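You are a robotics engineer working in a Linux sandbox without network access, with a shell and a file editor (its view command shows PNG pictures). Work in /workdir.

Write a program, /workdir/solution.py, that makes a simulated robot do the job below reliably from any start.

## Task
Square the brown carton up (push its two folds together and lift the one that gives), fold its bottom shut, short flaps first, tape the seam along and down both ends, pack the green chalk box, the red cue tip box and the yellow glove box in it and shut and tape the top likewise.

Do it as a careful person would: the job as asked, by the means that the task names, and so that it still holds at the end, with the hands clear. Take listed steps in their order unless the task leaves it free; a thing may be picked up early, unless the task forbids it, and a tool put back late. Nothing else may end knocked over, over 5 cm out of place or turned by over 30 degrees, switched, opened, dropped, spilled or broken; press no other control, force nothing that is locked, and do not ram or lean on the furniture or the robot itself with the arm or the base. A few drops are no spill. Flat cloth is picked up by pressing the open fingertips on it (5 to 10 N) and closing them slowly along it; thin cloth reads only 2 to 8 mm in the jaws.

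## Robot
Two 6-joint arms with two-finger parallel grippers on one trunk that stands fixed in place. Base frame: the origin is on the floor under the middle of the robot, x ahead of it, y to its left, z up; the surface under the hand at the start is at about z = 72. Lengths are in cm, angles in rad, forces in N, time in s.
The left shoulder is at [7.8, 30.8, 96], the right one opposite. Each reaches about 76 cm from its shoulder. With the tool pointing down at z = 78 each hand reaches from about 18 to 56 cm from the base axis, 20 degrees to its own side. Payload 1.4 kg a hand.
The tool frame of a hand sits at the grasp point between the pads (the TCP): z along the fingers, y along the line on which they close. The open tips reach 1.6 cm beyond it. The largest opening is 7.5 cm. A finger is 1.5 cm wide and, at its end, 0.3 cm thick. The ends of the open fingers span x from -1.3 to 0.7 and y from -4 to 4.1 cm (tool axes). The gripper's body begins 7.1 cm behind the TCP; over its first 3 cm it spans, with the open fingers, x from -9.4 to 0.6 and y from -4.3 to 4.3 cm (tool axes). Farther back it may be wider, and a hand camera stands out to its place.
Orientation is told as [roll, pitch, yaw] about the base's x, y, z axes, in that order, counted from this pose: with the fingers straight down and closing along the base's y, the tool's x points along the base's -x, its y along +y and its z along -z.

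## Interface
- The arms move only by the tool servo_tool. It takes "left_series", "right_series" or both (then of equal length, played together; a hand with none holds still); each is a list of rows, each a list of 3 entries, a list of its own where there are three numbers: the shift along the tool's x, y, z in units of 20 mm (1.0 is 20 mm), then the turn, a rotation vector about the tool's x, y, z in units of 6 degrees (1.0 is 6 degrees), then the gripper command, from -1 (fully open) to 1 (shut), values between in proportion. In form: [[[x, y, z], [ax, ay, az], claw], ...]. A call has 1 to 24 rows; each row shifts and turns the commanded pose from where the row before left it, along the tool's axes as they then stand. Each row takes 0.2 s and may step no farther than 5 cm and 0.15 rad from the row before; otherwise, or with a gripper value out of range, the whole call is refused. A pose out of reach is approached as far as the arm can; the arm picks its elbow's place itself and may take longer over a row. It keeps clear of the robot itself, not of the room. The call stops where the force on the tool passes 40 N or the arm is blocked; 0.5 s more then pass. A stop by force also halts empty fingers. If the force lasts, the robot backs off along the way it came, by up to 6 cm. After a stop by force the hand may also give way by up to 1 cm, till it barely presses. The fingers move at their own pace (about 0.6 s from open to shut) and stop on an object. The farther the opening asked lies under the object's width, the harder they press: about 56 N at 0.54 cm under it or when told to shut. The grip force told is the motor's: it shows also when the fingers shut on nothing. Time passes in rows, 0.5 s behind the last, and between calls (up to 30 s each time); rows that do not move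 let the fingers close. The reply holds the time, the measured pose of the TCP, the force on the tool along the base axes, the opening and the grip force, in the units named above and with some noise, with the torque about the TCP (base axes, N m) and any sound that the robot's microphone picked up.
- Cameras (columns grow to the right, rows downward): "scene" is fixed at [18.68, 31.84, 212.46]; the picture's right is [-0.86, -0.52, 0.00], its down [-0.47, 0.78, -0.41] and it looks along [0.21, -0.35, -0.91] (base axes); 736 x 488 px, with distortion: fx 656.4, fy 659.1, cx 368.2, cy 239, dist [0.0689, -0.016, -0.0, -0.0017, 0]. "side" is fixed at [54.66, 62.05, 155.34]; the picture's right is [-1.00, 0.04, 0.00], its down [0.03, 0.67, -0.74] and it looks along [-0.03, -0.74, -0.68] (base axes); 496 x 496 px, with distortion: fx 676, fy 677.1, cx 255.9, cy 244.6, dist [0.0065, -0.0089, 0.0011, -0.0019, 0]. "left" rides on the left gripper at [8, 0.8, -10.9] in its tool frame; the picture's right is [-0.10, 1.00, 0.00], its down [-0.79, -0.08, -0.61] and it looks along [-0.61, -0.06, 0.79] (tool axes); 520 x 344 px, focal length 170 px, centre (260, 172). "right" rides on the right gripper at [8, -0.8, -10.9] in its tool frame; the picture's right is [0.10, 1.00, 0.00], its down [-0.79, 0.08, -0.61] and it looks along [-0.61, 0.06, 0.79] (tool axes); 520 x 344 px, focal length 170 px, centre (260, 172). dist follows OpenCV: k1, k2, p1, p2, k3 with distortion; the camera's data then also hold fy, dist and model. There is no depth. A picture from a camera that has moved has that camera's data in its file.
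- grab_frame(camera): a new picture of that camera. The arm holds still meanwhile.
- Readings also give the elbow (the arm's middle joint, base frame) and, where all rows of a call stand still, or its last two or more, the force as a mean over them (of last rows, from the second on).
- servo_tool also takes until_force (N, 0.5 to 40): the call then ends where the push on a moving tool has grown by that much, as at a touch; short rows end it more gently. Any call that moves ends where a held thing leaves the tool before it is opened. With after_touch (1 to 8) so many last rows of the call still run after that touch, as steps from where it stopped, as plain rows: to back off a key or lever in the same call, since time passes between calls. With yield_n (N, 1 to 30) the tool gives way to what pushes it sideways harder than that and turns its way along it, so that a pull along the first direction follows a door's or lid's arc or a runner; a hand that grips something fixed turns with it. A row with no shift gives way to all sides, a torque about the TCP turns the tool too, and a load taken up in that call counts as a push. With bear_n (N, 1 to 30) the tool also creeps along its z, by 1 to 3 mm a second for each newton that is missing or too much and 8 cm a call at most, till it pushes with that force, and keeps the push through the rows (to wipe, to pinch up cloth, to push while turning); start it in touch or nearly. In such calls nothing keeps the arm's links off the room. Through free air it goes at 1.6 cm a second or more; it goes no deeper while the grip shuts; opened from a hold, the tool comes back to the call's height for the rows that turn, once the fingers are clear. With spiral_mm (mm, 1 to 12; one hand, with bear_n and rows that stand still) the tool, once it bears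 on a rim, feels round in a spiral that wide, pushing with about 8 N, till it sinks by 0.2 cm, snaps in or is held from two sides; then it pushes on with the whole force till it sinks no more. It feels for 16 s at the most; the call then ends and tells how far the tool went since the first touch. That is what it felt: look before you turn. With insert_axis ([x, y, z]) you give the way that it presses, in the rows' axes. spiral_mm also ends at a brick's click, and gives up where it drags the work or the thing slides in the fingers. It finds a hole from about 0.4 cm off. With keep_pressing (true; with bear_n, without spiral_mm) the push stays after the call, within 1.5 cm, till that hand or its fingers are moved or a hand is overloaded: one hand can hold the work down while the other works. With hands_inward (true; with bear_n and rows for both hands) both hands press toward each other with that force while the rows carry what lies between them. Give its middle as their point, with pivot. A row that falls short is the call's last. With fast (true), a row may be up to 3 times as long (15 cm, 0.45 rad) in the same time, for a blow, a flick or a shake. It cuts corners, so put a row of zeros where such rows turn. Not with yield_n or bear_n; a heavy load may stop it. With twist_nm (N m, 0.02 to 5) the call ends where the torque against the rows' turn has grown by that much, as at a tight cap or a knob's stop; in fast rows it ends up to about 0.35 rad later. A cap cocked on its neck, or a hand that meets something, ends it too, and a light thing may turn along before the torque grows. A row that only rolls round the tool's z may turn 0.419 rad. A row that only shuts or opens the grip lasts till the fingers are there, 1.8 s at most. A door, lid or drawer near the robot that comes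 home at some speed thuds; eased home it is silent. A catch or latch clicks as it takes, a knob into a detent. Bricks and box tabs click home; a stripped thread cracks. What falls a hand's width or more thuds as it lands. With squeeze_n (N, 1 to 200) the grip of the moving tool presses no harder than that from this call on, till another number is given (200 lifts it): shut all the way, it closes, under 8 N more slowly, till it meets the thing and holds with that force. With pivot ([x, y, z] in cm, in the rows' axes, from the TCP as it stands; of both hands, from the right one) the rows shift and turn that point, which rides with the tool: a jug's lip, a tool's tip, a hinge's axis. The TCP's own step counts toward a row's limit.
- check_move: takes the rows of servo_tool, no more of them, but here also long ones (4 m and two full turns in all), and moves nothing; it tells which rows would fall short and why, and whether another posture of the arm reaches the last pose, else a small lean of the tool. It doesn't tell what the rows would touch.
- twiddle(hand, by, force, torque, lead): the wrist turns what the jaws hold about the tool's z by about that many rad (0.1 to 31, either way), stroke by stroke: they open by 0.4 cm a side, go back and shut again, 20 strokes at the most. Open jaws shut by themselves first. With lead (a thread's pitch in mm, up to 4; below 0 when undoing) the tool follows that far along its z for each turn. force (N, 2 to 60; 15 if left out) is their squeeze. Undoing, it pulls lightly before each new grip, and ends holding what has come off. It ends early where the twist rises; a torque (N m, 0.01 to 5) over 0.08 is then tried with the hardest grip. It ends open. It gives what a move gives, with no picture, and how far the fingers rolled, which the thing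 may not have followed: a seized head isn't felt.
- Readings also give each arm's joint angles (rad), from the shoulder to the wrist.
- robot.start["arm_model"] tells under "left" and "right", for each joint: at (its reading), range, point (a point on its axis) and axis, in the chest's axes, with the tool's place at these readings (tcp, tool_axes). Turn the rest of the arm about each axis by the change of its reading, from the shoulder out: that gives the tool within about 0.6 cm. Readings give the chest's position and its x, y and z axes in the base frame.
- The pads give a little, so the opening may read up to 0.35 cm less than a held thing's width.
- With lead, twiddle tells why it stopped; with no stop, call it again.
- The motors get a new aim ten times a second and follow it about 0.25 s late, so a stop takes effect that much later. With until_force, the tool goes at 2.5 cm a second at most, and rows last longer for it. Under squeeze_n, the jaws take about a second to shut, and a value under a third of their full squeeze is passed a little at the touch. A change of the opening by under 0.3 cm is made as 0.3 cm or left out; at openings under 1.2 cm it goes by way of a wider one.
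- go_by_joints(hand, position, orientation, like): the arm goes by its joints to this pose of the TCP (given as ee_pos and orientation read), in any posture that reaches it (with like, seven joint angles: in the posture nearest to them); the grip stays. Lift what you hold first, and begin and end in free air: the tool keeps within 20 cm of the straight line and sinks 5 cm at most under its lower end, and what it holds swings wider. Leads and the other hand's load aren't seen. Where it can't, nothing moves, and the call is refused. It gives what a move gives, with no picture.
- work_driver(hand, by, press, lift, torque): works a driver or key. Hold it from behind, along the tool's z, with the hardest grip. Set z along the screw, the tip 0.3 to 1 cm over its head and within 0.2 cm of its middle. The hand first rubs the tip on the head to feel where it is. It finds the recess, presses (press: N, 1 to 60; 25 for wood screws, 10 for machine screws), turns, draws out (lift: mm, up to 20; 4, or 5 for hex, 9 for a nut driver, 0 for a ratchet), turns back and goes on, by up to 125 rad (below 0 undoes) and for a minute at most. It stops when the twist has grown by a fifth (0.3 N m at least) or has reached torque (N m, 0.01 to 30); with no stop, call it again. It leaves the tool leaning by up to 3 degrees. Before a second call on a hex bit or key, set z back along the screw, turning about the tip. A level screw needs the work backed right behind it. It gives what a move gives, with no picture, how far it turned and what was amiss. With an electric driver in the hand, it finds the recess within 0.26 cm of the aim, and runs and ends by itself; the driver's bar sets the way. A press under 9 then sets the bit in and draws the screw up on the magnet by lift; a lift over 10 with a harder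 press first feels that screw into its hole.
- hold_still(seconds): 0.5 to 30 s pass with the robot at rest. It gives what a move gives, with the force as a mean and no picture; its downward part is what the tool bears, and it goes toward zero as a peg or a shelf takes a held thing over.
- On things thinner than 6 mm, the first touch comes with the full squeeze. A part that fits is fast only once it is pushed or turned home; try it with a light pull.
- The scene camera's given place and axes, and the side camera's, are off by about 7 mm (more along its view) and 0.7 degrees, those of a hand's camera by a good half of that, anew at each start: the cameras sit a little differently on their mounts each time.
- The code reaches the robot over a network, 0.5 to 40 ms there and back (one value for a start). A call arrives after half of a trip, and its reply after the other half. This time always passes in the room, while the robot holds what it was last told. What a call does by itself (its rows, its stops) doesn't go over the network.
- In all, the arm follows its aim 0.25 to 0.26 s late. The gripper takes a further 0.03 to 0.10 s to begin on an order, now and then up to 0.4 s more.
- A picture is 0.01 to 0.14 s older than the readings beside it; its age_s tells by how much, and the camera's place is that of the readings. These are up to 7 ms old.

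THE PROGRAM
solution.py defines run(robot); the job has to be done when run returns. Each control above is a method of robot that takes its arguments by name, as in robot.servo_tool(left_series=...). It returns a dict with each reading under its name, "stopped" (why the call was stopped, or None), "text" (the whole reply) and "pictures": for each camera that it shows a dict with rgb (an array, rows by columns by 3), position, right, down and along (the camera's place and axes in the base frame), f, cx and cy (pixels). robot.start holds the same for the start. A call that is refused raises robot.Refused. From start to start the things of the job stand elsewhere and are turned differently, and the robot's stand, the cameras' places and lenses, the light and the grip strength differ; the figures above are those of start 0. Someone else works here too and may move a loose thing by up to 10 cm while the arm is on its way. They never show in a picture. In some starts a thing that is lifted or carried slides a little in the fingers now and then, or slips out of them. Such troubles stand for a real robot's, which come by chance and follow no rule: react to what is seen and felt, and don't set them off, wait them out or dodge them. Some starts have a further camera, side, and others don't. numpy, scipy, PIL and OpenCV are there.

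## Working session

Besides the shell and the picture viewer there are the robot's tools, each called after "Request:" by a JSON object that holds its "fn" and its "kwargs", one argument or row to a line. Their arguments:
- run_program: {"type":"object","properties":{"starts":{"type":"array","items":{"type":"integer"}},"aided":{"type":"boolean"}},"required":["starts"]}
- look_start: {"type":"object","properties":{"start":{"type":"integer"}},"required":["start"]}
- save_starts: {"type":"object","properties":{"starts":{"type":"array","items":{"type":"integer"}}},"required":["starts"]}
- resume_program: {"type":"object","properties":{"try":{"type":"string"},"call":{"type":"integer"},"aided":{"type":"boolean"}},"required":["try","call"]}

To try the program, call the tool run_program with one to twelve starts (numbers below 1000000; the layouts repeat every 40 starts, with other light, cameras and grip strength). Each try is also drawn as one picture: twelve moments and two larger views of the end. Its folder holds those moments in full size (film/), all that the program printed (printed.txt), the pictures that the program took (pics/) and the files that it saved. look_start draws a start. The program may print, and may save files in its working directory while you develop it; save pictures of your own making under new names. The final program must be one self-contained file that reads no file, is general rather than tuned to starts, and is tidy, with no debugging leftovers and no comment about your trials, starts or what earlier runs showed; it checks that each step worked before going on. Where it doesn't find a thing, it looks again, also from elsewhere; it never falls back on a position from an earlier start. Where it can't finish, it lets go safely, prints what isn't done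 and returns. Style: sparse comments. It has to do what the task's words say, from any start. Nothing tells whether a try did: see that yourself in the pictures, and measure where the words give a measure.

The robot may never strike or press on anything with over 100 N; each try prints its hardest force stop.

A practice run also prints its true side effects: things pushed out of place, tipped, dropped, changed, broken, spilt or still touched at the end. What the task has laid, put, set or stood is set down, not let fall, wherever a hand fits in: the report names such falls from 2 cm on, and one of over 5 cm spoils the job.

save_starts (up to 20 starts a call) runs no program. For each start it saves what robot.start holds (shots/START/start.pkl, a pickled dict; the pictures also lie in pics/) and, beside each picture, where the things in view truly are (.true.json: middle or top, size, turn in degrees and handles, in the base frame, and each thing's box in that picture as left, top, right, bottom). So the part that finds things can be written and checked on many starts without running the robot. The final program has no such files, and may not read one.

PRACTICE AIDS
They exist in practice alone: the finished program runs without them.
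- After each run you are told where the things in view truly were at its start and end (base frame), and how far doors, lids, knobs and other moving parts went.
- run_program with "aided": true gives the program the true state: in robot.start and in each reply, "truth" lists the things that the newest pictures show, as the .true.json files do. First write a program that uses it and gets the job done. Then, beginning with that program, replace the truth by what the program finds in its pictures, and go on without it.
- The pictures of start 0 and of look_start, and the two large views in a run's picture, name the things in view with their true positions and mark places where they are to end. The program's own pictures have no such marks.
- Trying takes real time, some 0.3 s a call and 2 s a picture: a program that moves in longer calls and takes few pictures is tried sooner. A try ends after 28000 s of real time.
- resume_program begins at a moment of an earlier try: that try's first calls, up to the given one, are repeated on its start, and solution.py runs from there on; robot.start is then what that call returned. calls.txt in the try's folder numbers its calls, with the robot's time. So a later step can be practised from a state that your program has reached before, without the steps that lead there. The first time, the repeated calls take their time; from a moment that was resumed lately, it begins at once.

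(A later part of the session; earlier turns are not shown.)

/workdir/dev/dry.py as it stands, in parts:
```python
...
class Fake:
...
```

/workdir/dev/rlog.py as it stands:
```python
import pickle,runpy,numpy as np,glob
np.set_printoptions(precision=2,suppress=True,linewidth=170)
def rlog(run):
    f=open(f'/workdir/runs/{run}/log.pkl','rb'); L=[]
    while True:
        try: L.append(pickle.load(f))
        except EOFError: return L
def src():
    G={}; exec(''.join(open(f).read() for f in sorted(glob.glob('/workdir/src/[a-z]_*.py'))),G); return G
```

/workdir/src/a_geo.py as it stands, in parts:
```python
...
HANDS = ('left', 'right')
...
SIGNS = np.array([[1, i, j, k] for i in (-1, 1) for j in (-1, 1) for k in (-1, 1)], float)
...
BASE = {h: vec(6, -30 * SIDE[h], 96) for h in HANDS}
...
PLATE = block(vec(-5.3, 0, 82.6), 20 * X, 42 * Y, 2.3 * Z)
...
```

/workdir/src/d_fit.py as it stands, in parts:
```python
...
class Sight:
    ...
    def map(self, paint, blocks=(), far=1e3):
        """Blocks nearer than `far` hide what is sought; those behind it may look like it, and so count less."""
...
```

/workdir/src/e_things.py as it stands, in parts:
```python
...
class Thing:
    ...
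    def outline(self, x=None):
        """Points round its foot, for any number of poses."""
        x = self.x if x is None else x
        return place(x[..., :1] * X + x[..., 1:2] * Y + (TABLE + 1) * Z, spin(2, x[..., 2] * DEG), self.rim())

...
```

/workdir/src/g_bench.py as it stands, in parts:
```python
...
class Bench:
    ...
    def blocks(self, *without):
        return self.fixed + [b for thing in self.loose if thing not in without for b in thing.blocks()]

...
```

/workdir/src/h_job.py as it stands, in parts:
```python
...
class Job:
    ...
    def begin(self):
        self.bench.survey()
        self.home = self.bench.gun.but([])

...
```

```bash
cd /workdir && cat src/b_arm.py
```

```text
# ---------------------------------------------------------------- motion

Way = namedtuple('Way', 'p R opening force at', defaults=(None,) * 5)
Load = namedtuple('Load', 'weight centre balls')
EMPTY = Load(0, 0 * Z, NOTHING)
MOST_LEAD = .49


class Arms:
    """Moves the hands in true coordinates, allowing for joint offsets, friction, loads and pushes."""

    def __init__(self, robot):
        self.robot, self.read, self.heard = robot, dict(robot.start), []
        self.load = {h: EMPTY for h in HANDS}
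        self.opening = {h: self.read[h + '_opening'] for h in HANDS}
        self.sent, self.aim, self.drag, self.wrench, self.unsure = {}, {}, {}, {}, {}
        for h in HANDS:
            self.reset(h)

    def angles(self, h):
        return np.delete(self.read[h + '_joint angles'], 2) + OFFSET[h]

    def reset(self, h):
        self.sent[h], self.aim[h] = self.angles(h) - OFFSET[h], self.angles(h)
        self.drag[h], self.wrench[h], self.unsure[h] = np.zeros(6), np.zeros(6), True

    def correct(self, h, offset, shift):
        self.aim[h] = self.aim[h] + offset
        OFFSET[h], SHIFT[h] = OFFSET[h] + offset, SHIFT[h] + shift

    def pose(self, h):
        return chain(h, self.angles(h))[:2]

    def goal(self, h):
        return chain(h, self.aim[h])[:2]

    def hull(self, h):
        return hull(chain(h, self.angles(h)), self.load[h].balls)

    def width(self, h):
        return self.read[h + '_opening']

    def carrying(self, *hands):
        return any(self.load[h].weight for h in hands)

    def note(self, reply):
        self.read.update({k: v for k, v in reply.items() if k != 'pictures'})
        self.heard += [sound.strip() for sound in str(reply.get('heard') or '').split(',') if sound]

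    def wait(self, seconds):
        self.note(self.robot.hold_still(seconds=seconds))

    def lead(self, h, Q, opening, wrenches):
        """The joint commands under which the arm comes to the true angles Q and exerts the wrenches."""
        c, load, drags = chain(h, Q), self.load[h], []
        for step in np.diff(np.vstack([self.aim[h], Q]), axis=0):
            drags.append(np.clip((drags[-1] if drags else self.drag[h]) + step / (.3 * DEG), -1, 1))
        weight = load.weight * Z
        free = Q + (FRICTION_LOADED if load.weight > 2 else FRICTION) * drags
        free += spring(h, c, weight + 0 * c.P, np.cross(c.R @ load.centre / 100, weight))
        push = spring(h, c, wrenches[:, :3], wrenches[:, 3:])
        push /= np.maximum(norm(push, axis=1, keepdims=True) / MOST_LEAD, 1)
        tries = limited(h, free + np.linspace(1, 0, 11)[:, None, None] * push, .01)
        allowed = guard(h, tries, opening) > 0
        allowed[-1] = True
        return tries[allowed.argmax(0), np.arange(len(Q))] - OFFSET[h], drags[-1]

    def play(self, tracks, leeway=3, **options):
        """Run tracks of (true joint angles, opening, wrench), one a hand; rows may fall a little short."""
        tracks = {h: [np.array(column) for column in zip(*track)] for h, track in tracks.items()}
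        led, needs = {}, []
        for h, (Q, openings, wrenches) in tracks.items():
            commands, self.drag[h] = self.lead(h, Q, openings.max(), wrenches)
            led[h] = np.vstack([self.sent[h], commands])
            c = chain(h, led[h])
            needs += [norm(np.diff(c.P, axis=0), axis=1) / 4.5,
                      norm(rotvec(np.swapaxes(c.R[:-1], 1, 2) @ c.R[1:]), axis=1) / .135]
        parts = np.maximum(np.ceil(np.max(needs, 0)), 1).astype(int)
        steps = [(i, (k + 1) / n) for i, n in enumerate(parts) for k in range(n)]
        for first in range(0, len(steps), 24):
            batch, rows, sent = steps[first:first + 24], {}, {}
            for h, (_, openings, _) in tracks.items():
                sent[h] = np.array([self.sent[h]] + [led[h][i] * (1 - u) + led[h][i + 1] * u for i, u in batch])
                c = chain(h, sent[h])
                back = np.swapaxes(c.R[:-1], 1, 2)
                shifts = (back @ np.diff(c.P, axis=0)[..., None])[..., 0] / 2
                turns = rotvec(back @ c.R[1:]) / (6 * DEG)
                rows[h + '_series'] = [[s.tolist(), t.tolist(), float(np.clip(1 - openings[i] / 3.75, -1, 1))]
                                       for s, t, (i, _) in zip(shifts, turns, batch)]
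            try:
                reply = self.robot.servo_tool(**rows, **options)
            except self.robot.Refused as refusal:
                raise Trouble(str(refusal))
            self.note(reply)
            why = reply['stopped'] or next((f'{key}: {reply[key]}' for key in reply if 'out of reach' in key), '')
            row = re.search(r'row (\d+)', why)
            done = min(int(row[1]), len(batch)) if row else len(batch)
            end = batch[done - 1][0]
            for h, (Q, openings, wrenches) in tracks.items():
                self.sent[h], self.aim[h] = sent[h][done], Q[end]
                self.opening[h], self.wrench[h] = openings[end], wrenches[end]
                if reply['stopped'] and f'({OTHER[h]} hand)' not in why:
                    self.reset(h)
                elif why:
                    self.sent[h], self.unsure[h] = sent[h][done - 1:done + 1].mean(0), True
            short = re.search(r'short by ([\d.]+) cm', why)
            lacking = float(short[1]) + .2 if short else 1 if 'left the tool' in why and not self.carrying(*tracks) else np.inf
            if lacking < min(leeway, 1.5):
                rest = {h: list(zip(*track))[min(end + bool(short), len(track[0]) - 1):] for h, track in tracks.items()}
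                return self.play(rest, leeway - lacking, **options) if end + bool(short) < len(parts) else None
            if why:
                raise Trouble(why)

    def move(self, step=2.5, swing=.09, rows=1, squeeze=None, **hands):
        """Lead hands in straight lines through ways; what a way leaves out stays as it is."""
        hands = {h: [ways] if isinstance(ways, Way) else ways for h, ways in hands.items()}
        now = {h: (*self.goal(h), self.opening[h], self.wrench[h]) for h in hands}
        tracks = {h: [] for h in hands}
        for i in range(max(map(len, hands.values()))):
            then, count = {}, rows
            for h, ways in hands.items():
                way = ways[i] if i < len(ways) else Way()
                p, R, opening = (old if new is None else new for old, new in zip(now[h], way[:3]))
                wrench = now[h][3]
                if way.force is not None:
                    wrench = np.r_[way.force, np.cross(0 * Z if way.at is None else way.at - p, way.force) / 100]
                then[h] = p, R, opening, wrench
                count = max(count, norm(p - now[h][0]) / step, norm(rotvec(now[h][1].T @ R)) / swing,
                            norm((wrench - now[h][3])[:3]) / 1.5, norm((wrench - now[h][3])[3:]) / .3)
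            count = int(np.ceil(count - 1e-6))
            u = np.arange(1, count + 1)[:, None] / count
            for h in hands:
                (p0, R0, _, w0), (p1, R1, opening, w1) = now[h], then[h]
                Q = joints(h, p0 + (p1 - p0) * u, R0 @ Rotation.from_rotvec(rotvec(R0.T @ R1) * u).as_matrix())[0]
                if norm(chain(h, Q[-1]).P - p1) > 3 or slack(h, Q).min() < -.15:
                    raise Trouble(f'the {h} hand cannot reach')
                tracks[h] += [(limited(h, q), opening, w0 + (w1 - w0) * k) for q, k in zip(Q, u)]
            now = then
        self.play(tracks, **({} if squeeze is None else {'squeeze_n': squeeze}))

    def grip(self, h, opening, squeeze=200):
        self.move(rows=4 if opening else 7, squeeze=squeeze, **{h: Way(opening=opening)})

    def let_go(self):
        """Ease off, open hands that carry nothing, and draw back."""
        with suppress(Trouble):
            self.move(rows=4, **{h: Way(*self.pose(h), force=0 * Z) for h in HANDS})
        for h in HANDS:
            if not self.carrying(h) and self.width(h) < 7 and self.read[h + '_grip_force'] > 5:
                with suppress(Trouble):
                    self.grip(h, min(self.width(h) + 2.5, 7.5))
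            p, R = self.pose(h)
            for shift in (2 * Z - 5 * R[:, 2], 5 * Z, 4 * Z + 3 * X, 4 * Z - 3 * X):
                Q, margin = joints(h, p + shift, R)
                if margin > 0 and guard(h, Q, self.width(h)) > 0 and apart(hull(chain(h, Q)), self.hull(OTHER[h])) > 0:
                    with suppress(Trouble):
                        self.move(step=1.2, **{h: Way(p + shift, R, force=0 * Z)})
                    break

    def settle(self, h):
        """After a stop the pose that the robot holds as its command is not known; name it anew."""
        self.reset(h)
        c = chain(h, self.sent[h])
        try:
            self.note(self.robot.go_by_joints(
                hand=h, position=(c.P - SHIFT[h]).tolist(), like=np.insert(self.sent[h], 2, 0).tolist(),
                orientation=Rotation.from_matrix(c.R * [-1, 1, -1]).as_euler('xyz').tolist()))
            self.unsure[h] = False
        except self.robot.Refused:
            pass

    def glide(self, **routes):
        """Follow routes of joint angles through free air; hands given together arrive together."""
        fine, count = {}, 1
        for h, route in routes.items():
            if self.unsure[h]:
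                self.settle(h)
            points = np.vstack([self.aim[h]] + list(route))
            Q = np.vstack([np.linspace(a, b, 20) for a, b in zip(points, points[1:])])
            c = chain(h, Q)
            pace = np.max([norm(np.diff(c.P, axis=0), axis=1) / 3.6, abs(np.diff(Q, axis=0)).max(1) / .11,
                           norm(rotvec(np.swapaxes(c.R[:-1], 1, 2) @ c.R[1:]), axis=1) / .11], 0)
            fine[h] = Q, np.r_[0, np.cumsum(pace + 1e-9)] * (1.25 if self.load[h].weight else 1)
            count = max(count, int(np.ceil(fine[h][1][-1])))
        u = np.r_[np.arange(1, count) / count, 1 - .35 / count, 1]
        self.play({h: [(q, self.opening[h], np.zeros(6)) for q in np.transpose([np.interp(u * t[-1], t, j) for j in Q.T])]
                   for h, (Q, t) in fine.items()})

    def route(self, h, goal, blocks, other, opening, seed):
        """Joint angles that lead to the goal, and by how much they lack the room that is wanted."""
        rng, start, held, weights = np.random.default_rng(seed), self.aim[h], self.load[h].balls, vec(1.5, 1.5, 1.2, .8, .8, .4)
        blocks = list(blocks) + [TOP]

        def clear(Q):
            c = chain(h, Q)
            body = np.concatenate([skin(c, opening, held), links(c)], -2)
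            return np.stack([room(body, blocks), np.minimum(guard(h, Q, opening), room(body, [PLATE])) + 1,
                             apart(hull(c, held), other) - .5], -1)

        ends = clear(np.array([start, goal])) - .3

        def lack(Q):
            eased = [e + 5 * norm((Q - q) * weights, axis=-1)[..., None] for e, q in zip(ends, (start, goal))]
            return np.maximum(np.minimum(3, np.minimum(*eased)) - clear(Q), 0).max(-1)

        nodes = []
        for q, far in ((start, goal), (goal, start)):
            c, size = chain(h, q), rng.uniform(.2, 1, (120, 1))
            shifts = size * (5 * rng.normal(size=(120, 3)) + 7 * Z - rng.uniform(0, 12, (120, 1)) * c.R[:, 2])
            near = joints(h, c.P + shifts, np.broadcast_to(c.R, (120, 3, 3)))[0]
            nodes.append(near + (far - q) * rng.uniform(0, .6, (120, 6)) * (rng.random((120, 1)) < .5))
        between = start + (goal - start) * rng.random((160, 6)) + rng.normal(size=(160, 6)) * [.25, .2, .3, .3, .25, .2]
        nodes = limited(h, np.vstack(nodes + [between - rng.random((160, 1)) * [0, .5, .2, 0, 0, 0]]), .08)
        nodes = np.vstack([start, goal, nodes[np.argsort(lack(nodes) + .01 * rng.random(len(nodes)))[:130]]])
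        length = norm((nodes[:, None] - nodes) * weights, axis=-1)
        cost, known, best = length + .1, {}, (np.inf, None, None)
        for _ in range(120):
            before, path = dijkstra(cost, indices=1, return_predecessors=True)[1], [0]
            while path[-1] != 1:
                path.append(before[path[-1]])
            edges = list(zip(path, path[1:]))
            fresh = [e for e in edges if e not in known]
            for i, j in fresh:
                known[i, j] = known[j, i] = lack(np.linspace(nodes[i], nodes[j], int(length[i, j] * 16) + 3)).max()
                cost[i, j] = cost[j, i] = length[i, j] + .1 + 4 * known[i, j]
            total = sum(cost[e] for e in edges)
            if total < best[0]:
                best = total, nodes[path[1:]], max(known[e] for e in edges)
            if not fresh:
                break
        return best[1:]

    def travel(self, h, goal, blocks, opening=None):
        """Go through free air to a way, or to joint angles."""
        if isinstance(goal, Way):
            opening, (goal, margin) = goal.opening, joints(h, goal.p, goal.R)
            if margin < -.03:
                raise Trouble(f'the {h} hand cannot reach')
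        opening = self.opening[h] if opening is None else opening
        why = 'no free way'
        for seed in range(3):
            route, lack = self.route(h, limited(h, goal), blocks, self.hull(OTHER[h]),
                                     max(opening, self.width(h)), seed)
            if lack < 1.6 + .4 * seed:
                self.opening[h] = opening
                try:
                    return self.glide(**{h: route})
                except Trouble as trouble:
                    why = str(trouble)
                    if 'out of reach' not in why:
                        raise
        raise Trouble(f'{h} hand: {why}')
```

```bash
cd /workdir && cat /tmp/s.py; cat dev/an.py | cut -c1-220
```

```text
from an import *
import sys
run=sys.argv[1]; C=calls(run); G=glances(run); S={e[0]:e[2] for e in rlog(run) if e[1]=='state'}
for k,(a,b,why) in enumerate(acts(run,'squaring')):
    if str(k) not in sys.argv[2]: continue
    ck(run,a); g=max(n for n in G if n<=a); o,A=flatframe(run,g); e=A[:,0]; print('--',a,b,why[:30])
    for n in range(a+int(sys.argv[3]),b):
        r=C[n][3]; s=''
        if 'left_joint angles' not in r: continue
        for h in HANDS:
            c=chain(h,q(r,h)+OFFSET[h]); ld,ov,vg=nose(c.R,-SIDE[h]*e,.8 if h=='left' else 1.3); p=(c.P+ld-o)@A
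            s+=' %s(%5.1f %4.1f %4.1f) h%.1f F%3.0f%3.0f'%(h[0],*p,ov,vec(*r[h+'_force'])@e,r[h+'_force'][2])
            if n in S and h in S[n]: s+=' lead%4.1f/%.2f'%(norm(chain(h,S[n][h][1]+OFFSET[h]).P-c.P),abs(S[n][h][1]-q(r,h)).max())
        print(n,s)
import sys,os,pickle,glob,re; sys.path.insert(0,'/workdir/dev')
os.environ['OMP_NUM_THREADS']=os.environ['OPENBLAS_NUM_THREADS']='1'
from rlog import src,rlog
import numpy as np
GG=src(); globals().update(GG)
np.set_printoptions(precision=2,suppress=True,linewidth=190)
class Loader(pickle.Unpickler):
    def persistent_load(s,k): return None if k=='robot' else GG[k]
def ck(run,n):
    f=[f for f in sorted(glob.glob(f'/workdir/runs/{run}/ck*.pkl')) if int(f[-8:-4])<=n][-1]
    d=Loader(open(f,'rb')).load(); OFFSET.update(d['OFFSET']); SHIFT.update(d['SHIFT']); return d
def calls(run): return {e[0]:e for e in rlog(run) if e[1] not in('view','glance','state')}
def q(r,h): return np.delete(r[h+'_joint angles'],2)
def views(run,L=None):
    out={}
    for e in L or rlog(run):
        if e[1]=='view': v=View.__new__(View); v.__dict__.update(e[2]); v.rgb=cv2.imdecode(v.rgb,1); out[e[0]]=v
    return out
def moves(run,a,b,hands=HANDS,frame_=None):
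    """tip positions after calls a..b in a frame (origin, axes)"""
    ck(run,a); C=calls(run); o,A=frame_ or (0*Z,np.eye(3))
    for n in range(a,b+1):
        if n in C and 'left_joint angles' in C[n][3]:
            r=C[n][3]; s=''
            for h in hands: c=chain(h,q(r,h)+OFFSET[h]); s+=' %s tip%s F%s w%.1f'%(h[0],(c.P+c.R@TIP-o)@A,np.round(vec(*r[h+'_force'])@A),r[h+'_opening'])
            print(n,'%.0f'%r['t'],s)
    for h in hands: print(h,'z',c.R[:,2]@A if h==hands[-1] else chain(h,q(r,h)+OFFSET[h]).R[:,2]@A,'x',chain(h,q(r,h)+OFFSET[h]).R[:,0]@A)
def glances(run): return {e[0]:e[2] for e in rlog(run) if e[1]=='glance'}
def flatframe(run,n):
    f=glances(run)[n]['T']['brown carton']; return vec(*f['centre'][:2],72),spin(2,f['yaw']*DEG)
def survey(run):
    """bench and sights of the tour"""
    d=ck(run,max(n for n in [int(f[-8:-4]) for f in glob.glob(f'/workdir/runs/{run}/ck*.pkl')] if n<60)); b=d['job'].bench; V=list(views(run).values())[:23]
    for v in V: v.C,v.A=v.told; OFFSET0={h:OFFSET[h].copy() for h in HANDS}
    S={h:SHIFT[h].copy() for h in HANDS}
    for v in V:
        if v.camera in HANDS:
            h=v.camera; at,axes=b.eyes.mount[h]; C,A=v.told; v.told=C,A
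        v.C,v.A=b.eyes.locate(v,b.eyes.fix[v.camera])
    return d,b,[Sight(v,b.white[v.camera]) for v in V]
def draw(v,shape,x,col=(0,255,0),im=None,k=1):
    im=cv2.resize(v.rgb[...,::-1],None,fx=k,fy=k,interpolation=cv2.INTER_CUBIC) if im is None else im
    for paint,pol in shape(vec(*x)[None]).items(): cv2.polylines(im,np.int32((v.project(pol[0])+.5)*k*16-8),True,col,1,cv2.LINE_AA,4)
    return im
def crop(im,v,p,r,k=1,size=300):
    c=(v.project(p)+.5)*k; r=r*v.f[0]/norm(p-v.C)*k; M=np.float32([[size/2/r,0,size/2-c[0]*size/2/r],[0,size/2/r,size/2-c[1]*size/2/r]]); return cv2.warpAffine(im,M,(size,size),flags=cv2.INTER_CUBIC)
def sheet(ims,cols,name='a'):
    ims=list(ims)+[0*ims[0]]*(-len(ims)%cols); cv2.imwrite(f'/workdir/v/{name}.jpg',np.vstack([np.hstack(ims[i:i+cols]) for i in range(0,len(ims),cols)]))
def gun_x(T): g=T['red tape gun']; return vec(*(vec(*g['centre'])+spin(2,g['yaw']*DEG)@[3.75,.85,0])[:2],g['yaw'])
def acts(run,name):
    out=[]
    for l in open(f'/workdir/runs/{run}/trace.txt'):
        if ' ACT '+name in l: out.append([int(l.split()[0])])
        elif out and len(out[-1])==1 and (' done ' in l or 'TROUBLE' in l): out[-1]+=[int(l.split()[0]),l.strip()[11:50]]
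    return out
```

```bash
cd /workdir && dev/py /tmp/s.py 081_start11 012345 2 | awk '/^--/{n=0} {n++; if(n<=7)print}' | cut -c1-130; dev/py /tmp/s.py 081_start3 01 2 | awk '/^--/{n=0} {n++; if(n<=7)print}' | cut -c1-130
```

```text
-- 72 82 ROUBLE the folds do not give @
74  l(-13.0 -0.6  0.6) h0.3 F  0  3 r( 28.2 -1.0  0.9) h0.6 F  2  5
75  l(-12.9 -0.8  0.1) h0.3 F  2  5 r( 28.2 -1.0  0.9) h0.6 F  2  6
76  l(-12.9 -0.8  0.1) h0.3 F  4  8 lead 1.6/0.03 r( 28.2 -1.1  0.9) h0.6 F  1  5 lead 1.3/0.04
77  l(-12.6 -0.5  0.3) h0.3 F -9  2 lead 1.9/0.03 r( 26.4 -0.9  1.4) h0.6 F  3  3 lead 1.1/0.04
78  l(-10.7 -0.1  0.5) h0.3 F-12  1 lead 6.4/0.15 r( 25.5 -0.8  1.4) h0.6 F 11  2 lead 5.2/0.19
79  l(-10.1  0.2  0.6) h0.3 F-19  2 lead12.5/0.30 r( 25.1 -0.9  4.0) h0.5 F 20 -4 lead 9.2/0.35
-- 117 125 TROUBLE the folds do not give 
119  l(-12.6 -1.3  0.0) h0.3 F  6  6 lead 2.3/0.05 r( 28.0 -1.0  0.7) h0.6 F  4 14 lead 1.4/0.07
120  l(-12.4 -0.9  0.4) h0.3 F -9 -1 lead 1.7/0.03 r( 26.1 -0.9  1.0) h0.6 F  4  3 lead 0.5/0.02
121  l(-10.6 -0.2  0.5) h0.3 F-15 -1 lead 7.8/0.15 r( 25.5 -1.1  1.0) h0.5 F 14  4 lead 6.3/0.16
122  l( -9.7  0.1  0.6) h0.3 F-25 -1 lead16.6/0.35 r( 25.0 -1.0  3.7) h0.5 F 19 -4 lead11.5/0.30
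123  l( -9.6 -0.0  0.3) h0.3 F-22  6 lead18.0/0.33 r( 24.9 -1.0  3.8) h0.5 F 20 -5 lead11.4/0.30
124  l(-10.7 -0.3  0.3) h0.3 F -9  1 lead 5.8/0.11 r( 24.5 -0.1  7.9) h0.5 F 14 -2 lead 6.2/0.14
-- 140 148 TROUBLE the folds do not give 
142  l(-13.0 -1.0  0.1) h0.3 F  3  4 lead 2.1/0.05 r( 27.9 -0.2  0.7) h0.6 F  3 14 lead 1.6/0.08
143  l(-12.3 -0.8  0.4) h0.3 F -9 -3 lead 1.6/0.02 r( 26.2 -0.5  0.8) h0.6 F  3  4 lead 0.8/0.02
144  l(-10.7 -0.4  0.5) h0.3 F-11 -0 lead 7.8/0.15 r( 25.3 -0.3  0.9) h0.6 F 14  3 lead 6.1/0.15
145  l( -9.9  0.1  0.7) h0.3 F-25 -1 lead16.6/0.34 r( 24.8 -0.2  3.4) h0.5 F 19 -5 lead11.5/0.29
146  l( -9.7 -0.1  0.3) h0.3 F-23  4 lead18.0/0.33 r( 24.8 -0.3  3.4) h0.5 F 20 -5 lead11.5/0.30
147  l(-11.0 -0.5  0.3) h0.3 F -8  1 lead 5.8/0.11 r( 24.3  0.5  7.8) h0.5 F 12 -1 lead 5.9/0.13
-- 177 185 TROUBLE the folds do not give 
179  l(-12.7 -0.9  0.1) h0.3 F  5  6 lead 1.9/0.04 r( 27.9 -0.2  0.8) h0.6 F  4 11 lead 1.0/0.04
180  l(-12.6 -0.6  0.4) h0.3 F -9  0 lead 1.8/0.03 r( 26.1 -0.2  1.0) h0.6 F  3  4 lead 0.6/0.02
181  l(-11.2 -0.2  0.4) h0.3 F-16 -0 lead 8.3/0.15 r( 24.8 -0.0  1.1) h0.5 F 14  2 lead 5.7/0.16
182  l(-10.4  0.2  0.6) h0.3 F-23  1 lead16.9/0.34 r( 24.3  0.1  3.9) h0.5 F 20 -5 lead11.1/0.31
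183  l(-10.2  0.1  0.3) h0.3 F-25  5 lead18.2/0.33 r( 24.3 -0.0  3.9) h0.5 F 19 -6 lead11.2/0.32
184  l(-11.5 -0.5  0.3) h0.3 F -3  3 lead 6.3/0.11 r( 23.8  0.6  8.2) h0.5 F 11 -3 lead 5.4/0.14
-- 216 224 TROUBLE the folds do not give 
218  l(-13.2 -0.6  0.2) h0.2 F  1  6 lead 1.9/0.04 r( 27.9 -1.2  0.6) h0.5 F  9 28 lead 1.1/0.07
219  l(-11.5 -0.6  0.3) h0.3 F -4 -3 lead 0.8/0.03 r( 25.9 -1.1  0.8) h0.5 F  3  3 lead 0.6/0.02
220  l(-10.7 -0.6  0.4) h0.3 F-11 -4 lead 5.8/0.15 r( 25.4 -0.9  1.0) h0.5 F 13  2 lead 4.3/0.16
221  l(-10.2 -0.5  0.6) h0.3 F-21 -0 lead11.7/0.31 r( 25.1 -0.4  4.1) h0.5 F 20 -5 lead 8.2/0.32
222  l(-10.1 -0.8  0.3) h0.3 F-21  3 lead12.0/0.25 r( 25.0 -0.4  4.1) h0.5 F 21 -3 lead 8.2/0.32
223  l(-11.3 -0.6  0.3) h0.3 F -7  0 lead 4.2/0.08 r( 24.4 -3.0  6.8) h0.5 F 15 -4 lead 6.9/0.15
-- 255 266 done squaring
257  l(-13.2 -0.8  0.1) h0.3 F -1  6 lead 2.2/0.04 r( 27.8 -1.3  0.6) h0.5 F  8 22 lead 1.2/0.06
258  l(-11.6 -0.5  0.3) h0.3 F -3 -3 lead 0.8/0.03 r( 25.9 -1.5  1.0) h0.5 F  3  3 lead 0.8/0.02
259  l(-10.8 -0.5  0.4) h0.3 F-12 -2 lead 6.1/0.14 r( 25.4 -1.1  1.1) h0.5 F 11  2 lead 4.0/0.16
260  l( -9.9 -0.3  0.6) h0.3 F-23  1 lead13.9/0.37 r( 24.8 -0.7  4.4) h0.5 F 22 -3 lead 8.9/0.37
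261  l( -9.9 -0.7  0.4) h0.3 F-23  5 lead14.1/0.30 r( 24.7 -0.7  4.5) h0.5 F 24 -2 lead 8.8/0.36
262  l(-11.3 -0.5  0.3) h0.3 F -8  1 lead 4.4/0.08 r( 23.3 -1.5  7.4) h0.5 F 15 -1 lead 5.1/0.13
-- 73 81 ROUBLE the folds do not give @
75  l(-12.8 -0.2  0.2) h0.3 F  2  6 lead 2.4/0.05 r( 28.3 -0.7  0.6) h0.5 F  2 12 lead 1.4/0.05
76  l(-11.5  0.3  0.5) h0.3 F -4 -2 lead 1.2/0.04 r( 26.2 -0.7  0.9) h0.5 F  2 -4 lead 0.4/0.03
77  l(-10.0  0.2  0.5) h0.3 F-11 -1 lead 7.3/0.15 r( 25.8 -0.8  0.9) h0.6 F 12 -3 lead 3.9/0.17
78  l( -9.3  0.2  0.6) h0.3 F-20 -2 lead14.8/0.32 r( 25.4 -1.4  3.9) h0.6 F 20 -2 lead 7.3/0.33
79  l( -9.3 -0.1  0.2) h0.3 F-21  4 lead15.2/0.27 r( 25.4 -1.5  4.0) h0.6 F 22 -3 lead 7.2/0.33
80  l(-10.8  0.2  0.3) h0.3 F -7  3 lead 5.4/0.09 r( 24.5 -1.1  7.1) h0.5 F 15 -2 lead 4.8/0.18
-- 96 107 done squaring
98  l(-12.5 -0.3  0.2) h0.3 F  2  6 lead 2.3/0.04 r( 28.5 -0.4  0.5) h0.5 F  2 12 lead 1.4/0.06
99  l(-11.5  0.0  0.5) h0.3 F -4 -2 lead 1.3/0.05 r( 26.6 -0.2  0.9) h0.5 F  2 -2 lead 0.5/0.02
100  l( -9.9  0.0  0.4) h0.3 F-13 -2 lead 7.4/0.14 r( 25.8 -0.4  1.0) h0.5 F 11 -3 lead 3.9/0.17
101  l( -9.0 -0.0  0.6) h0.3 F-23 -2 lead17.2/0.37 r( 25.2 -1.1  4.4) h0.5 F 24 -1 lead 8.4/0.40
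102  l( -8.9 -0.3  0.3) h0.3 F-25  6 lead17.3/0.32 r( 25.2 -1.2  4.5) h0.5 F 24  0 lead 8.3/0.40
103  l(-10.1 -0.1  0.3) h0.3 F -6  2 lead 4.9/0.07 r( 24.1 -0.7  7.7) h0.5 F 13 -1 lead 4.2/0.14
```

```bash
cd /workdir && cat dev/dry.py | cut -c1-260; cat src/e_things.py
```

```text
"""dry.py starts...: the job on a kinematic robot; perception returns what the steps expect"""
import sys,time,traceback,os; sys.path.insert(0,'/workdir/dev')
os.environ['OMP_NUM_THREADS']=os.environ['OPENBLAS_NUM_THREADS']='1'
from rlog import src
import util,numpy as np,pickle
G=src(); globals().update(G)
class Fake:
    class Refused(Exception): pass
    def __init__(s,n):
        st,s.T=util.load(n); s.start=st; s.t=0; s.calls=0; s.warn={}; s.tag=''
        s.q={h:np.delete(st[h+'_joint angles'],2) for h in HANDS}; s.c={h:chain(h,s.q[h])[:2] for h in HANDS}; s.o={h:7.5 for h in HANDS}
    def read(s):
        r=dict(t=round(s.t,1),stopped=None,text='')
        for h in HANDS:
            a=s.job.arms; r.update({h+'_joint angles':np.insert(s.q[h],2,0),h+'_opening':s.o[h]})
        return r
    def servo_tool(s,left_series=None,right_series=None,**k):
        S={h:v for h,v in (('left',left_series),('right',right_series)) if v}; s.calls+=1
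        for i in range(len(next(iter(S.values())))):
            for h,v in S.items():
                d,a,c=map(np.array,v[i]); p,R=s.c[h]
                assert norm(d)*2<5 and norm(a)*6*DEG<.15,('row too long',h,i,d,a)
                s.c[h]=(p+R@d*2,R@Rotation.from_rotvec(a*6*DEG).as_matrix()); s.o[h]=float((1-c)*3.75); s.q[h],m=joints(h,*s.c[h])
                if s.o[h]==0 and k.get('squeeze_n') in (15,200): s.o[h]=5 if k['squeeze_n']==15 else 2
                for n,x in (('limit',10*m+.1),('guard',guard(h,s.q[h],s.o[h])+.5)):
                    if x<0: key=s.tag+' '+h[0]+n; s.warn[key]=min(s.warn.get(key,0),round(float(x),1))
            x=apart(*[hull(chain(h,s.q[h])) for h in HANDS]); s.t+=.2
            if x<.3: key=s.tag+' arms'; s.warn[key]=min(s.warn.get(key,9),round(float(x),1))
        s.t+=.5; return s.read()
    def hold_still(s,seconds): s.t+=seconds; return s.read()
G['print']=lambda *a:Fake.now.log.append('!'+str(a[-1])[:14].replace(' ','_'))
Arms.angles=lambda s,h: s.aim[h] if h in s.aim else np.delete(s.read[h+'_joint angles'],2)
Arms.reset=lambda s,h,f=Arms.reset:(f(s,h),s.unsure.update({h:False}))
edges=pickle.load(open('/workdir/dev/edges.pkl','rb'))
def survey(b):
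    r=b.arms.robot; T=r.T; c,e,t=util.flat(T); b.carton.x=vec(*c[:2],bearing(e),2); g=T['red tape gun']
    b.gun.x=vec(*(vec(*g['centre'])+spin(2,g['yaw']*DEG)@[3.75,.85,0])[:2],g['yaw'])
    for box in b.boxes: o=[v for k,v in T.items() if k.startswith(box.paint) and k.endswith('box')][0]; box.x=vec(*o['centre'][:2],o['yaw'])
    for h in HANDS: b.arms.glide(**{h:[TOUR[h][-1]]})
    b.corner,away=edges[r.n]; L=T.get('carton leaflet'); tent=[]
    if L:
        w=heading(L['yaw']+90); al=np.cross(Z,w); mid=vec(*L['centre'][:2],TABLE)-9.64*w; slope=13.25*Z+4.82*w; back=4*unit(np.cross(slope,al)); back*=np.sign(back@w)
        tent=[block(mid+slope+back,22*al,slope,back),block(mid+15*w+13.25*Z,22*al,5*w,13.25*Z)]
    b.furnish(away,tent); b.loose=[b.carton,b.gun,*b.boxes]; b.fence()
Bench.survey=survey
def glance(b,thing,doubt=1): b.arms.robot.pics+=3; return 0
Bench.glance=glance
def perform(job,thing,planner,f=Job.perform):
    def p():
        plan=planner(); r=job.arms.robot; name=plan.act.__qualname__.split('.')[0]; r.tag=name
        r.log.append('%s%s:%.1f'%(name[:5] if 'fold' not in name[:4] else name[8:13],thing.name[0] if isinstance(thing,Box) else '',plan.room)); return plan
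    return f(job,thing,p)
Job.perform=perform
def one(n,upto=99):
    r=Fake.now=Fake(n); r.n=n; r.log=[]; r.pics=0; job=r.job=Job(r); t=time.time(); ok='ok'
    for i,(name,step) in enumerate(job.steps()[:upto]):
        r.tag=name
        try: step()
        except Trouble as e: ok='FAIL %s: %s'%(name,e); break
        except Exception: ok='CRASH '+name+traceback.format_exc()[-600:]; break
    print(n,ok,'t%.0f pics%d cpu%.0f'%(r.t,r.pics,time.time()-t),' '.join(r.log)[-330:],r.warn or '',flush=True); return job
if __name__=='__main__':
    for n in sys.argv[1:]: one(int(n),int(os.environ.get('UPTO',99)))


# ---------------------------------------------------------------- the things on the table

class Thing:
    """Something whose numbers x begin with its place and turn on the table."""
    turns, ahead = (0, -22, 22), 0

    def __init__(self, x):
        self.x = vec(*x)

    @property
    def at(self):
        return vec(self.x[0], self.x[1], TABLE)

    @property
    def axes(self):
        return spin(2, self.x[2] * DEG)

    def but(self, values, first=0):
        """A copy with some of the numbers changed."""
        other = copy.copy(self)
        other.x = np.r_[self.x[:first], values, self.x[first + np.size(values):]]
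        return other

    def blocks(self):
        return [b @ self.axes.T + [self.at, 0 * Z, 0 * Z, 0 * Z] for b in self.parts()]

    def outline(self, x=None):
        """Points round its foot, for any number of poses."""
        x = self.x if x is None else x
        return place(x[..., :1] * X + x[..., 1:2] * Y + (TABLE + 1) * Z, spin(2, x[..., 2] * DEG), self.rim())

    def rim(self):
        corners = np.vstack([SIGNS @ b for b in self.parts()])
        low, high = corners.min(0), corners.max(0)
        ring = np.array([[low[0], low[1], 0], [high[0], low[1], 0], [high[0], high[1], 0], [low[0], high[1], 0]])
        return np.vstack([np.linspace(a, b, int(norm(b - a) / 2.5) + 2) for a, b in zip(ring, np.roll(ring, 1, 0))])

    def gap(self, x):
        """How far (cm) its ends lie from where they would be at x."""
        return norm(self.outline() - self.outline(x), axis=-1).max(-1)


class Box(Thing):
    spread, turns, across, least, floor = (1, 1, 12), (0, 45, 90, 135), 5, .25, 0

    def __init__(self, paint):
        super().__init__([0, 0, 0])
        self.name, self.paint, self.size = paint + ' box', paint, BOXES[paint]
        self.height = self.size[2]

    def parts(self):
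        return [block((self.floor + self.height / 2) * Z, *np.diag(self.size / 2))]

    def shape(self, x):
        return {self.paint: posed(x, faces((self.floor + self.height / 2) * Z, self.size))}


def drum(middle, radius, height):
    """The top and the side of an upright cylinder as four-cornered pieces."""
    rim = middle + radius * heading(np.arange(0, 361, 40))
    return np.concatenate([disc(middle, radius), np.stack([rim[:-1], rim[1:], rim[1:] - height * Z, rim[:-1] - height * Z], 1)])


ROLLER = vec(10.4, -5.9, 3)
STRIP = vec([[4.1, 3.5, .6], [4.1, 3.5, 5.3], [11.3, -5.1, 5.3], [11.3, -5.1, .6]])
GUN_PAINTS = {'roll': np.concatenate([drum(5.4 * Z, 5.45, 4.9), STRIP]), 'dark': drum(ROLLER + 2.6 * Z, 1.3, 5.2),
              'red': np.concatenate([disc(5.45 * Z, 3.75), faces(vec(-13, -2.6, 2.9), vec(12, 1.9, 2.8))])}


class Gun(Thing):
    """It lies on its side; its axes start under the roll's middle, with x toward the nose."""
    name, paint, spread, height, across, least = 'tape gun', 'roll', (1, 1, 5), 4, 10, .4
    turns = 0, -12, 12, -24, 24

    def parts(self):
        return [block(2.8 * Z, 5.4 * heading(a), 3.1 * heading(a + 90), 2.8 * Z) for a in (0, 60, 120)] + [
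            block(vec(7.4, -4.9, 2.9), 4.2 * X, 2.2 * Y, 2.9 * Z),
            block(vec(7, -1.4, 2.9), 5.6 * heading(-50), heading(40), 2.9 * Z), block(vec(-12.2, -2.6, 2.2), 6.9 * X, Y, 2.2 * Z)]

    def rim(self):
        return np.vstack([5.4 * heading(np.arange(0, 360, 30)), np.linspace([-6, -2.6, 0], [-19.1, -2.6, 0], 5),
                          vec([4.3, -6.5, 0], [7.8, -7, 0], [11.6, -7, 0], [11.6, -4.5, 0], [8.9, -2.3, 0], [6.5, .6, 0])])

    def shape(self, x):
        return {paint: posed(x, pieces) for paint, pieces in GUN_PAINTS.items()}


class Carton(Thing):
    """Made of sheets, each given by its middle and two half edges."""
    name, paint, least = 'carton', 'brown', .55

    def parts(self):
        return [block(m, a, b, .2 * unit(np.cross(a, b))) for m, a, b in zip(*(s[0] for s in self.sheets(self.x[None])))]

    def shape(self, x):
        m, a, b = self.sheets(x)
        return {'brown': posed(x, np.stack([m - a - b, m + a - b, m + a + b, m - a + b], -2))}


class Lying(Carton):
    """On its front wall, whose middle is its place; x[3] is how far its end walls have risen."""
    spread, height, across, ahead = (1, 1, 3, 2), .8, 22, 7.5

    def sheets(self, x):
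        rise = tilted(X, Z, x[:, 3])
        end = (11 + .3 * rise[:, 2:]) * X
        ring = np.stack([.8 * Z - end, -end, end, end + 15 * rise + .8 * Z, 15 * rise + .8 * Z - end, .8 * Z - end], 1)
        return (ring[:, 1:] + ring[:, :-1]) / 2, np.diff(ring, axis=1) / 2, np.broadcast_to(12.55 * Y, (len(x), 5, 3))


class Standing(Carton):
    """x[3] is its skew, and x[4:] are the angles of its upper flaps: the short ones, then the long ones."""
    spread, height, across = (1, 1, 4, 3, 8, 8, 10, 10), 8, 16

    def __init__(self, x, upright=False):
        super().__init__(x)
        self.upright, self.top = upright, 10.7 if upright else 18.1

    def sheets(self, x):
        long, short = np.broadcast_to(11.3 * X, (len(x), 3)), 7.7 * heading(x[:, 3] - 90)
        out, along = np.stack([long, -long, short, -short], 1), np.stack([short, -short, -long, long], 1)
        flap, wall = 3.75 * tilted(Z, unit(np.cross(along, Z)), x[:, 4:]), 0 * out + self.top / 2 * Z
        hinge = out * [.98, .97, 1] + (self.top - vec(.7, .7, .3, .3))[:, None] * Z
        found = [(out + wall, along, wall), (hinge + flap, .96 * along, flap)]
        if self.upright:
            found.append((0 * out[:, :1] + .6 * Z, long[:, None], short[:, None]))
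        return [np.concatenate(column, 1) for column in zip(*found)]

    def rim(self):
        return Thing.rim(self.but([0, 90, 90, 90, 90], 3))

    def side(self, k):
        """The outward direction of wall k, and the middle of its flap's crease."""
        d = heading(self.x[2] + (0, 180, -90, 90)[k])
        return d, self.at + (11.1 * d + (self.top - .8) * Z if k < 2 else 7.4 * d + (self.top - .4) * Z)

    def on_flap(self, k, angle, radius, gap):
        """A point over the outer face of flap k, and that face's direction."""
        d, crease = self.side(k)
        face = tilted(d, Z, angle)
        return crease + radius * tilted(Z, -d, angle) + gap * face, face
```

```bash
cd /workdir && cat src/g_bench.py
```

```text
# ---------------------------------------------------------------- keeping track of the table

# Joint angles from which the hand cameras see the table from many sides; the last ones are the arms' rest.
TOUR = {'left': vec([.21, -.35, 2.18, .69, .85, -1.83], [.31, .71, .62, 1.42, .96, -1.59], [.74, -.03, 1.65, 1.06, 1.61, -1.8],
                    [1.1, -.55, 2.46, .4, 2.14, -1.68], [.4, -.05, 1.74, .76, 1.26, .23], [.51, .72, .58, 1.35, 1.24, -.08],
                    [.12, .48, 1.13, 1.41, .8, 1.74], [.33, -.47, 2.37, .36, 1.07, 1.66], [1.04, -.6, 2.5, .19, 1.72, 1.39],
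                    [.15, .28, 1.3, 1.18, 1.33, -.3], [.05, 0, 1.65, 1.15, 1, -.2]),
        'right': vec([.19, -.09, 1.63, 1.09, 1.33, -.15], [1.05, -.56, 2.17, .99, 2.1, -.2], [.95, -.4, 1.98, 1.4, 2.12, 1.71],
                     [.1, .23, 1.27, 1.41, 1.56, 1.88], [-.56, -.05, 1.85, 1.32, .7, 1.82], [-.6, -.2, 1.7, 1.5, 1.6, 1.5],
                     [-.5, .05, 1.45, 1.5, 1.6, -1.5], [.13, .43, 1.09, 1.36, 1.5, -1.88], [.71, -.46, 2.12, .91, 1.95, -1.86],
                     [-.57, -.5, 2.1, 1.19, .88, -1.77], [-.35, -.1, 1.72, 1.35, .95, -.7])}
UNSEEN = block(vec(70, 0, 85), 55 * X, 150 * Y, 13 * Z)
EYE, GAZE = vec(8, 0, -10.9), unit(vec(-.22, 0, 1))


class Bench:
    """What lies where."""

    def __init__(self, arms):
        self.arms, self.eyes, self.white = arms, Eyes(arms), {}
        self.carton, self.gun, self.boxes = Lying([0, 0, -135, 2]), Gun([0, 0, -45]), [Box(paint) for paint in BOXES]
        self.fixed, self.loose = [TOP, UNSEEN], []
        self.scene = vec(*arms.robot.start['pictures']['scene']['position'])

    def blocks(self, *without):
        return self.fixed + [b for thing in self.loose if thing not in without for b in thing.blocks()]

    def inside(self, points):
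        """How far points lie from the table's front edge and from its left one."""
        return (points - self.corner) @ self.inward.T

    def safe(self, points):
        return self.inside(points).min((-1, -2)) + 2

    def tour(self):
        arms, views = self.arms, []
        for h in HANDS:
            p = arms.goal(h)[0]
            arms.move(**{h: Way(vec(*p[:2], max(p[2], 103.5)) + 3 * unit((BASE[h] - p) * [1, 1, 0]))})
        for h in HANDS:
            arms.travel(h, TOUR[h][-1], [UNSEEN])
        for h in HANDS:
            for angles in TOUR[h]:
                arms.travel(h, angles, [UNSEEN])
                views.append(self.eyes.shoot(h))
        return views + [self.eyes.shoot('scene')]

    def survey(self):
        views = self.tour()
        points = self.eyes.calibrate(views)
        for camera in (*HANDS, 'scene'):
            plain = np.vstack([cv2.remap(view.rgb, np.float32(view.project(GRID[25:55, 50:90])), None, 1).reshape(-1, 3)
                               for view in views if view.camera == camera]).astype(float)
            self.white[camera] = np.median(plain[(plain.min(1) > 70) & (plain.max(1) < 1.3 * plain.min(1))], 0)
        sights = [Sight(view, self.white[view.camera]) for view in views]
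        self.corner, away = table_corner(sights)
        self.furnish(away, leaflet(points))
        back, along = np.moveaxis(self.inside(GRID), -1, 0)
        table = (back > 0) & (back < 42) & (along > 0)
        for thing, where in ((self.carton, table & (along < 60)), (self.gun, table & (along > 45) & (GRID[..., 1] < -20) & (GRID[..., 0] > 7)),
                             *((box, table & (along < 35)) for box in self.boxes)):
            self.find(thing, sights, where)
            self.loose.append(thing)
        self.fence()

    def furnish(self, away, tent):
        """Beyond the table's left edge there is a rail, and at its back the leaflet."""
        along = np.cross(away, Z)
        self.inward = np.array([away, along])
        self.fixed = [TOP, block(self.corner + 30 * away - 30.5 * along, 90 * away, 30 * along, 9 * Z)] + (
            tent or [block(self.corner + 50 * away + 40 * along, 12 * away, 30 * along, 27 * Z)])

    def fence(self):
        """What lies beyond the gun is not part of the job."""
        away, along = self.inward
        self.fixed.append(block(self.corner + 40 * away + (self.inside(self.gun.at)[1] + 42) * along, 40 * away, 30 * along, 7 * Z))

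    def search(self, thing, sights, where):
        blocks = self.blocks(thing)[1:]
        at = peak(np.where(where, heat(sights, thing.paint, thing.height, blocks), np.float32(-1)), thing.across)
        sights = sorted(sights, key=lambda sight: -sight.shows(at + thing.height * Z, thing.across / 2))[:6]
        tries = [fit(sights, thing.shape, [*(at - thing.ahead * heading(yaw))[:2], yaw, *thing.x[3:]],
                     2.5 * vec(*thing.spread), blocks, 10) for yaw in thing.x[2] + vec(*thing.turns)]
        return fit(sights, thing.shape, max(tries, key=lambda found: found.score).x, thing.spread, blocks)

    def find(self, thing, sights, where):
        found = self.search(thing, sights, where)
        thing.x = found.x
        if found.fill < thing.least:
            self.look(thing)

    def glance(self, thing, doubt=1):
        """Find a thing anew from where the hands are; gives how far off it was, or None if it is not seen well."""
        sights = [Sight(self.eyes.shoot(camera), self.white[camera]) for camera in (*HANDS, 'scene')]
        found = fit(sights, thing.shape, thing.x, doubt * vec(*thing.spread), self.blocks(thing)[1:])
        if found.fill < thing.least + .15 or thing.gap(found.x) > 3:
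            other = self.search(thing, sights, norm(GRID - thing.at - thing.ahead * thing.axes[:, 0], axis=-1) < 16)
            found = other if other.fill > found.fill + .03 else found
        if found.fill < thing.least or found.seen < .5:
            return None
        off, thing.x = thing.gap(found.x), found.x
        return off

    def watch(self, h, thing, avoid=NOTHING, variant=0):
        """Take a hand to where its camera sees a thing and the scene camera still does."""
        arms, point = self.arms, thing.at + thing.height * Z + thing.ahead * thing.axes[:, 0]
        R = cone(-Z, (0, 15, 30, 45, 60), 8)
        i, far = combinations(range(len(R)), vec(20, 27) + thing.across)
        R, gaze = R[i], R[i] @ GAZE
        P = point - far[:, None] * gaze - R @ EYE
        wanted = unit(heading(SIDE[h] * (70 + 40 * variant)) - 1.3 * Z)
        cost = 3 * (1 - gaze @ wanted) + .2 * norm(joints(h, P, R)[0] - arms.aim[h], axis=1)
        load = arms.load[h]
        options = rate(h, [Stage(P, R, self.blocks() + [PLATE], 7.5, 0 * Z, load.balls)], cost, 200)
        hulls, line = options.hulls[0], unit(self.scene - point)
        aside = (norm(np.cross(hulls[..., :3] - point, line), axis=-1) - hulls[..., 3]).min(1)
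        spare = np.minimum(options.room, apart(hulls, np.vstack([arms.hull(OTHER[h]), avoid])) - 2)
        best = (1.5 * worth(spare) - options.cost + .15 * np.minimum(aside, thing.across)).argmax()
        i = options.index[best]
        goal = Way(P[i], R[i], None if load.weight else 7.5) if spare[best] > 0 else TOUR[h][-1]
        arms.travel(h, goal, self.blocks())

    def look(self, thing, doubt=1.5):
        """Look at a thing with all cameras, and again from elsewhere if it is not seen well."""
        for variant in (0, -1, 1):
            for h in HANDS:
                try:
                    self.watch(h, thing, variant=variant)
                except Trouble:
                    self.arms.let_go()
            if self.glance(thing, doubt) is not None:
                return
        raise Trouble(f'the {thing.name} is not to be seen')
```

```bash
cd /workdir && cat > dev/lay.py <<'E'
"""top-down drawings of a bench"""
from dry import *
def bench_of(n):
    r=Fake.now=Fake(n); r.n=n; r.log=[]; r.pics=0; job=r.job=Job(r); job.begin(); return job
COL={'green':(0,160,0),'red':(0,0,220),'yellow':(0,200,220),'brown':(40,90,150),'roll':(200,0,200)}
def pic(b,txt='',extra=(),k=3.0):
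    W,H=int(105*k),int(85*k); im=np.full((H,W,3),255,np.uint8); px=lambda P:np.int32(np.stack([(45-P[...,1])*k,(85-P[...,0])*k],-1))
    def blk(bl,c):
        P=px(SIGNS@bl); cv2.polylines(im,[cv2.convexHull(P)],True,c,1)
    for bl in b.fixed[1:]+[PLATE]: blk(bl,(150,150,150))
    cv2.polylines(im,[px(b.corner+np.array([[90,0],[0,0],[0,120]])@b.inward)],False,(0,0,0),1)
    for h in HANDS:
        cv2.circle(im,tuple(map(int,px(BASE[h]))),int(50*k),(230,220,200),1); cv2.circle(im,tuple(map(int,px(BASE[h]))),4,(0,0,0),-1)
    for t in b.loose:
        if isinstance(t,Gun):
            for bl in t.blocks(): blk(bl,COL[t.paint])
        else: cv2.polylines(im,[px(t.outline())],True,COL[t.paint],2)
    for P,c in extra: cv2.polylines(im,[px(P)],True,c,1)
    cv2.putText(im,txt,(3,14),0,.5,(0,0,0),1); return im
def sheet(ims,cols,name='a'):
    ims=list(ims)+[0*ims[0]+255]*(-len(ims)%cols); cv2.imwrite(f'/workdir/v/{name}.png',np.vstack([np.hstack(ims[i:i+cols]) for i in range(0,len(ims),cols)]))
if __name__=='__main__':
    sheet([pic(bench_of(int(n)).bench,n) for n in sys.argv[1:]],5)
E
dev/py dev/lay.py $(seq 0 19)
```

```text
(no output)
```

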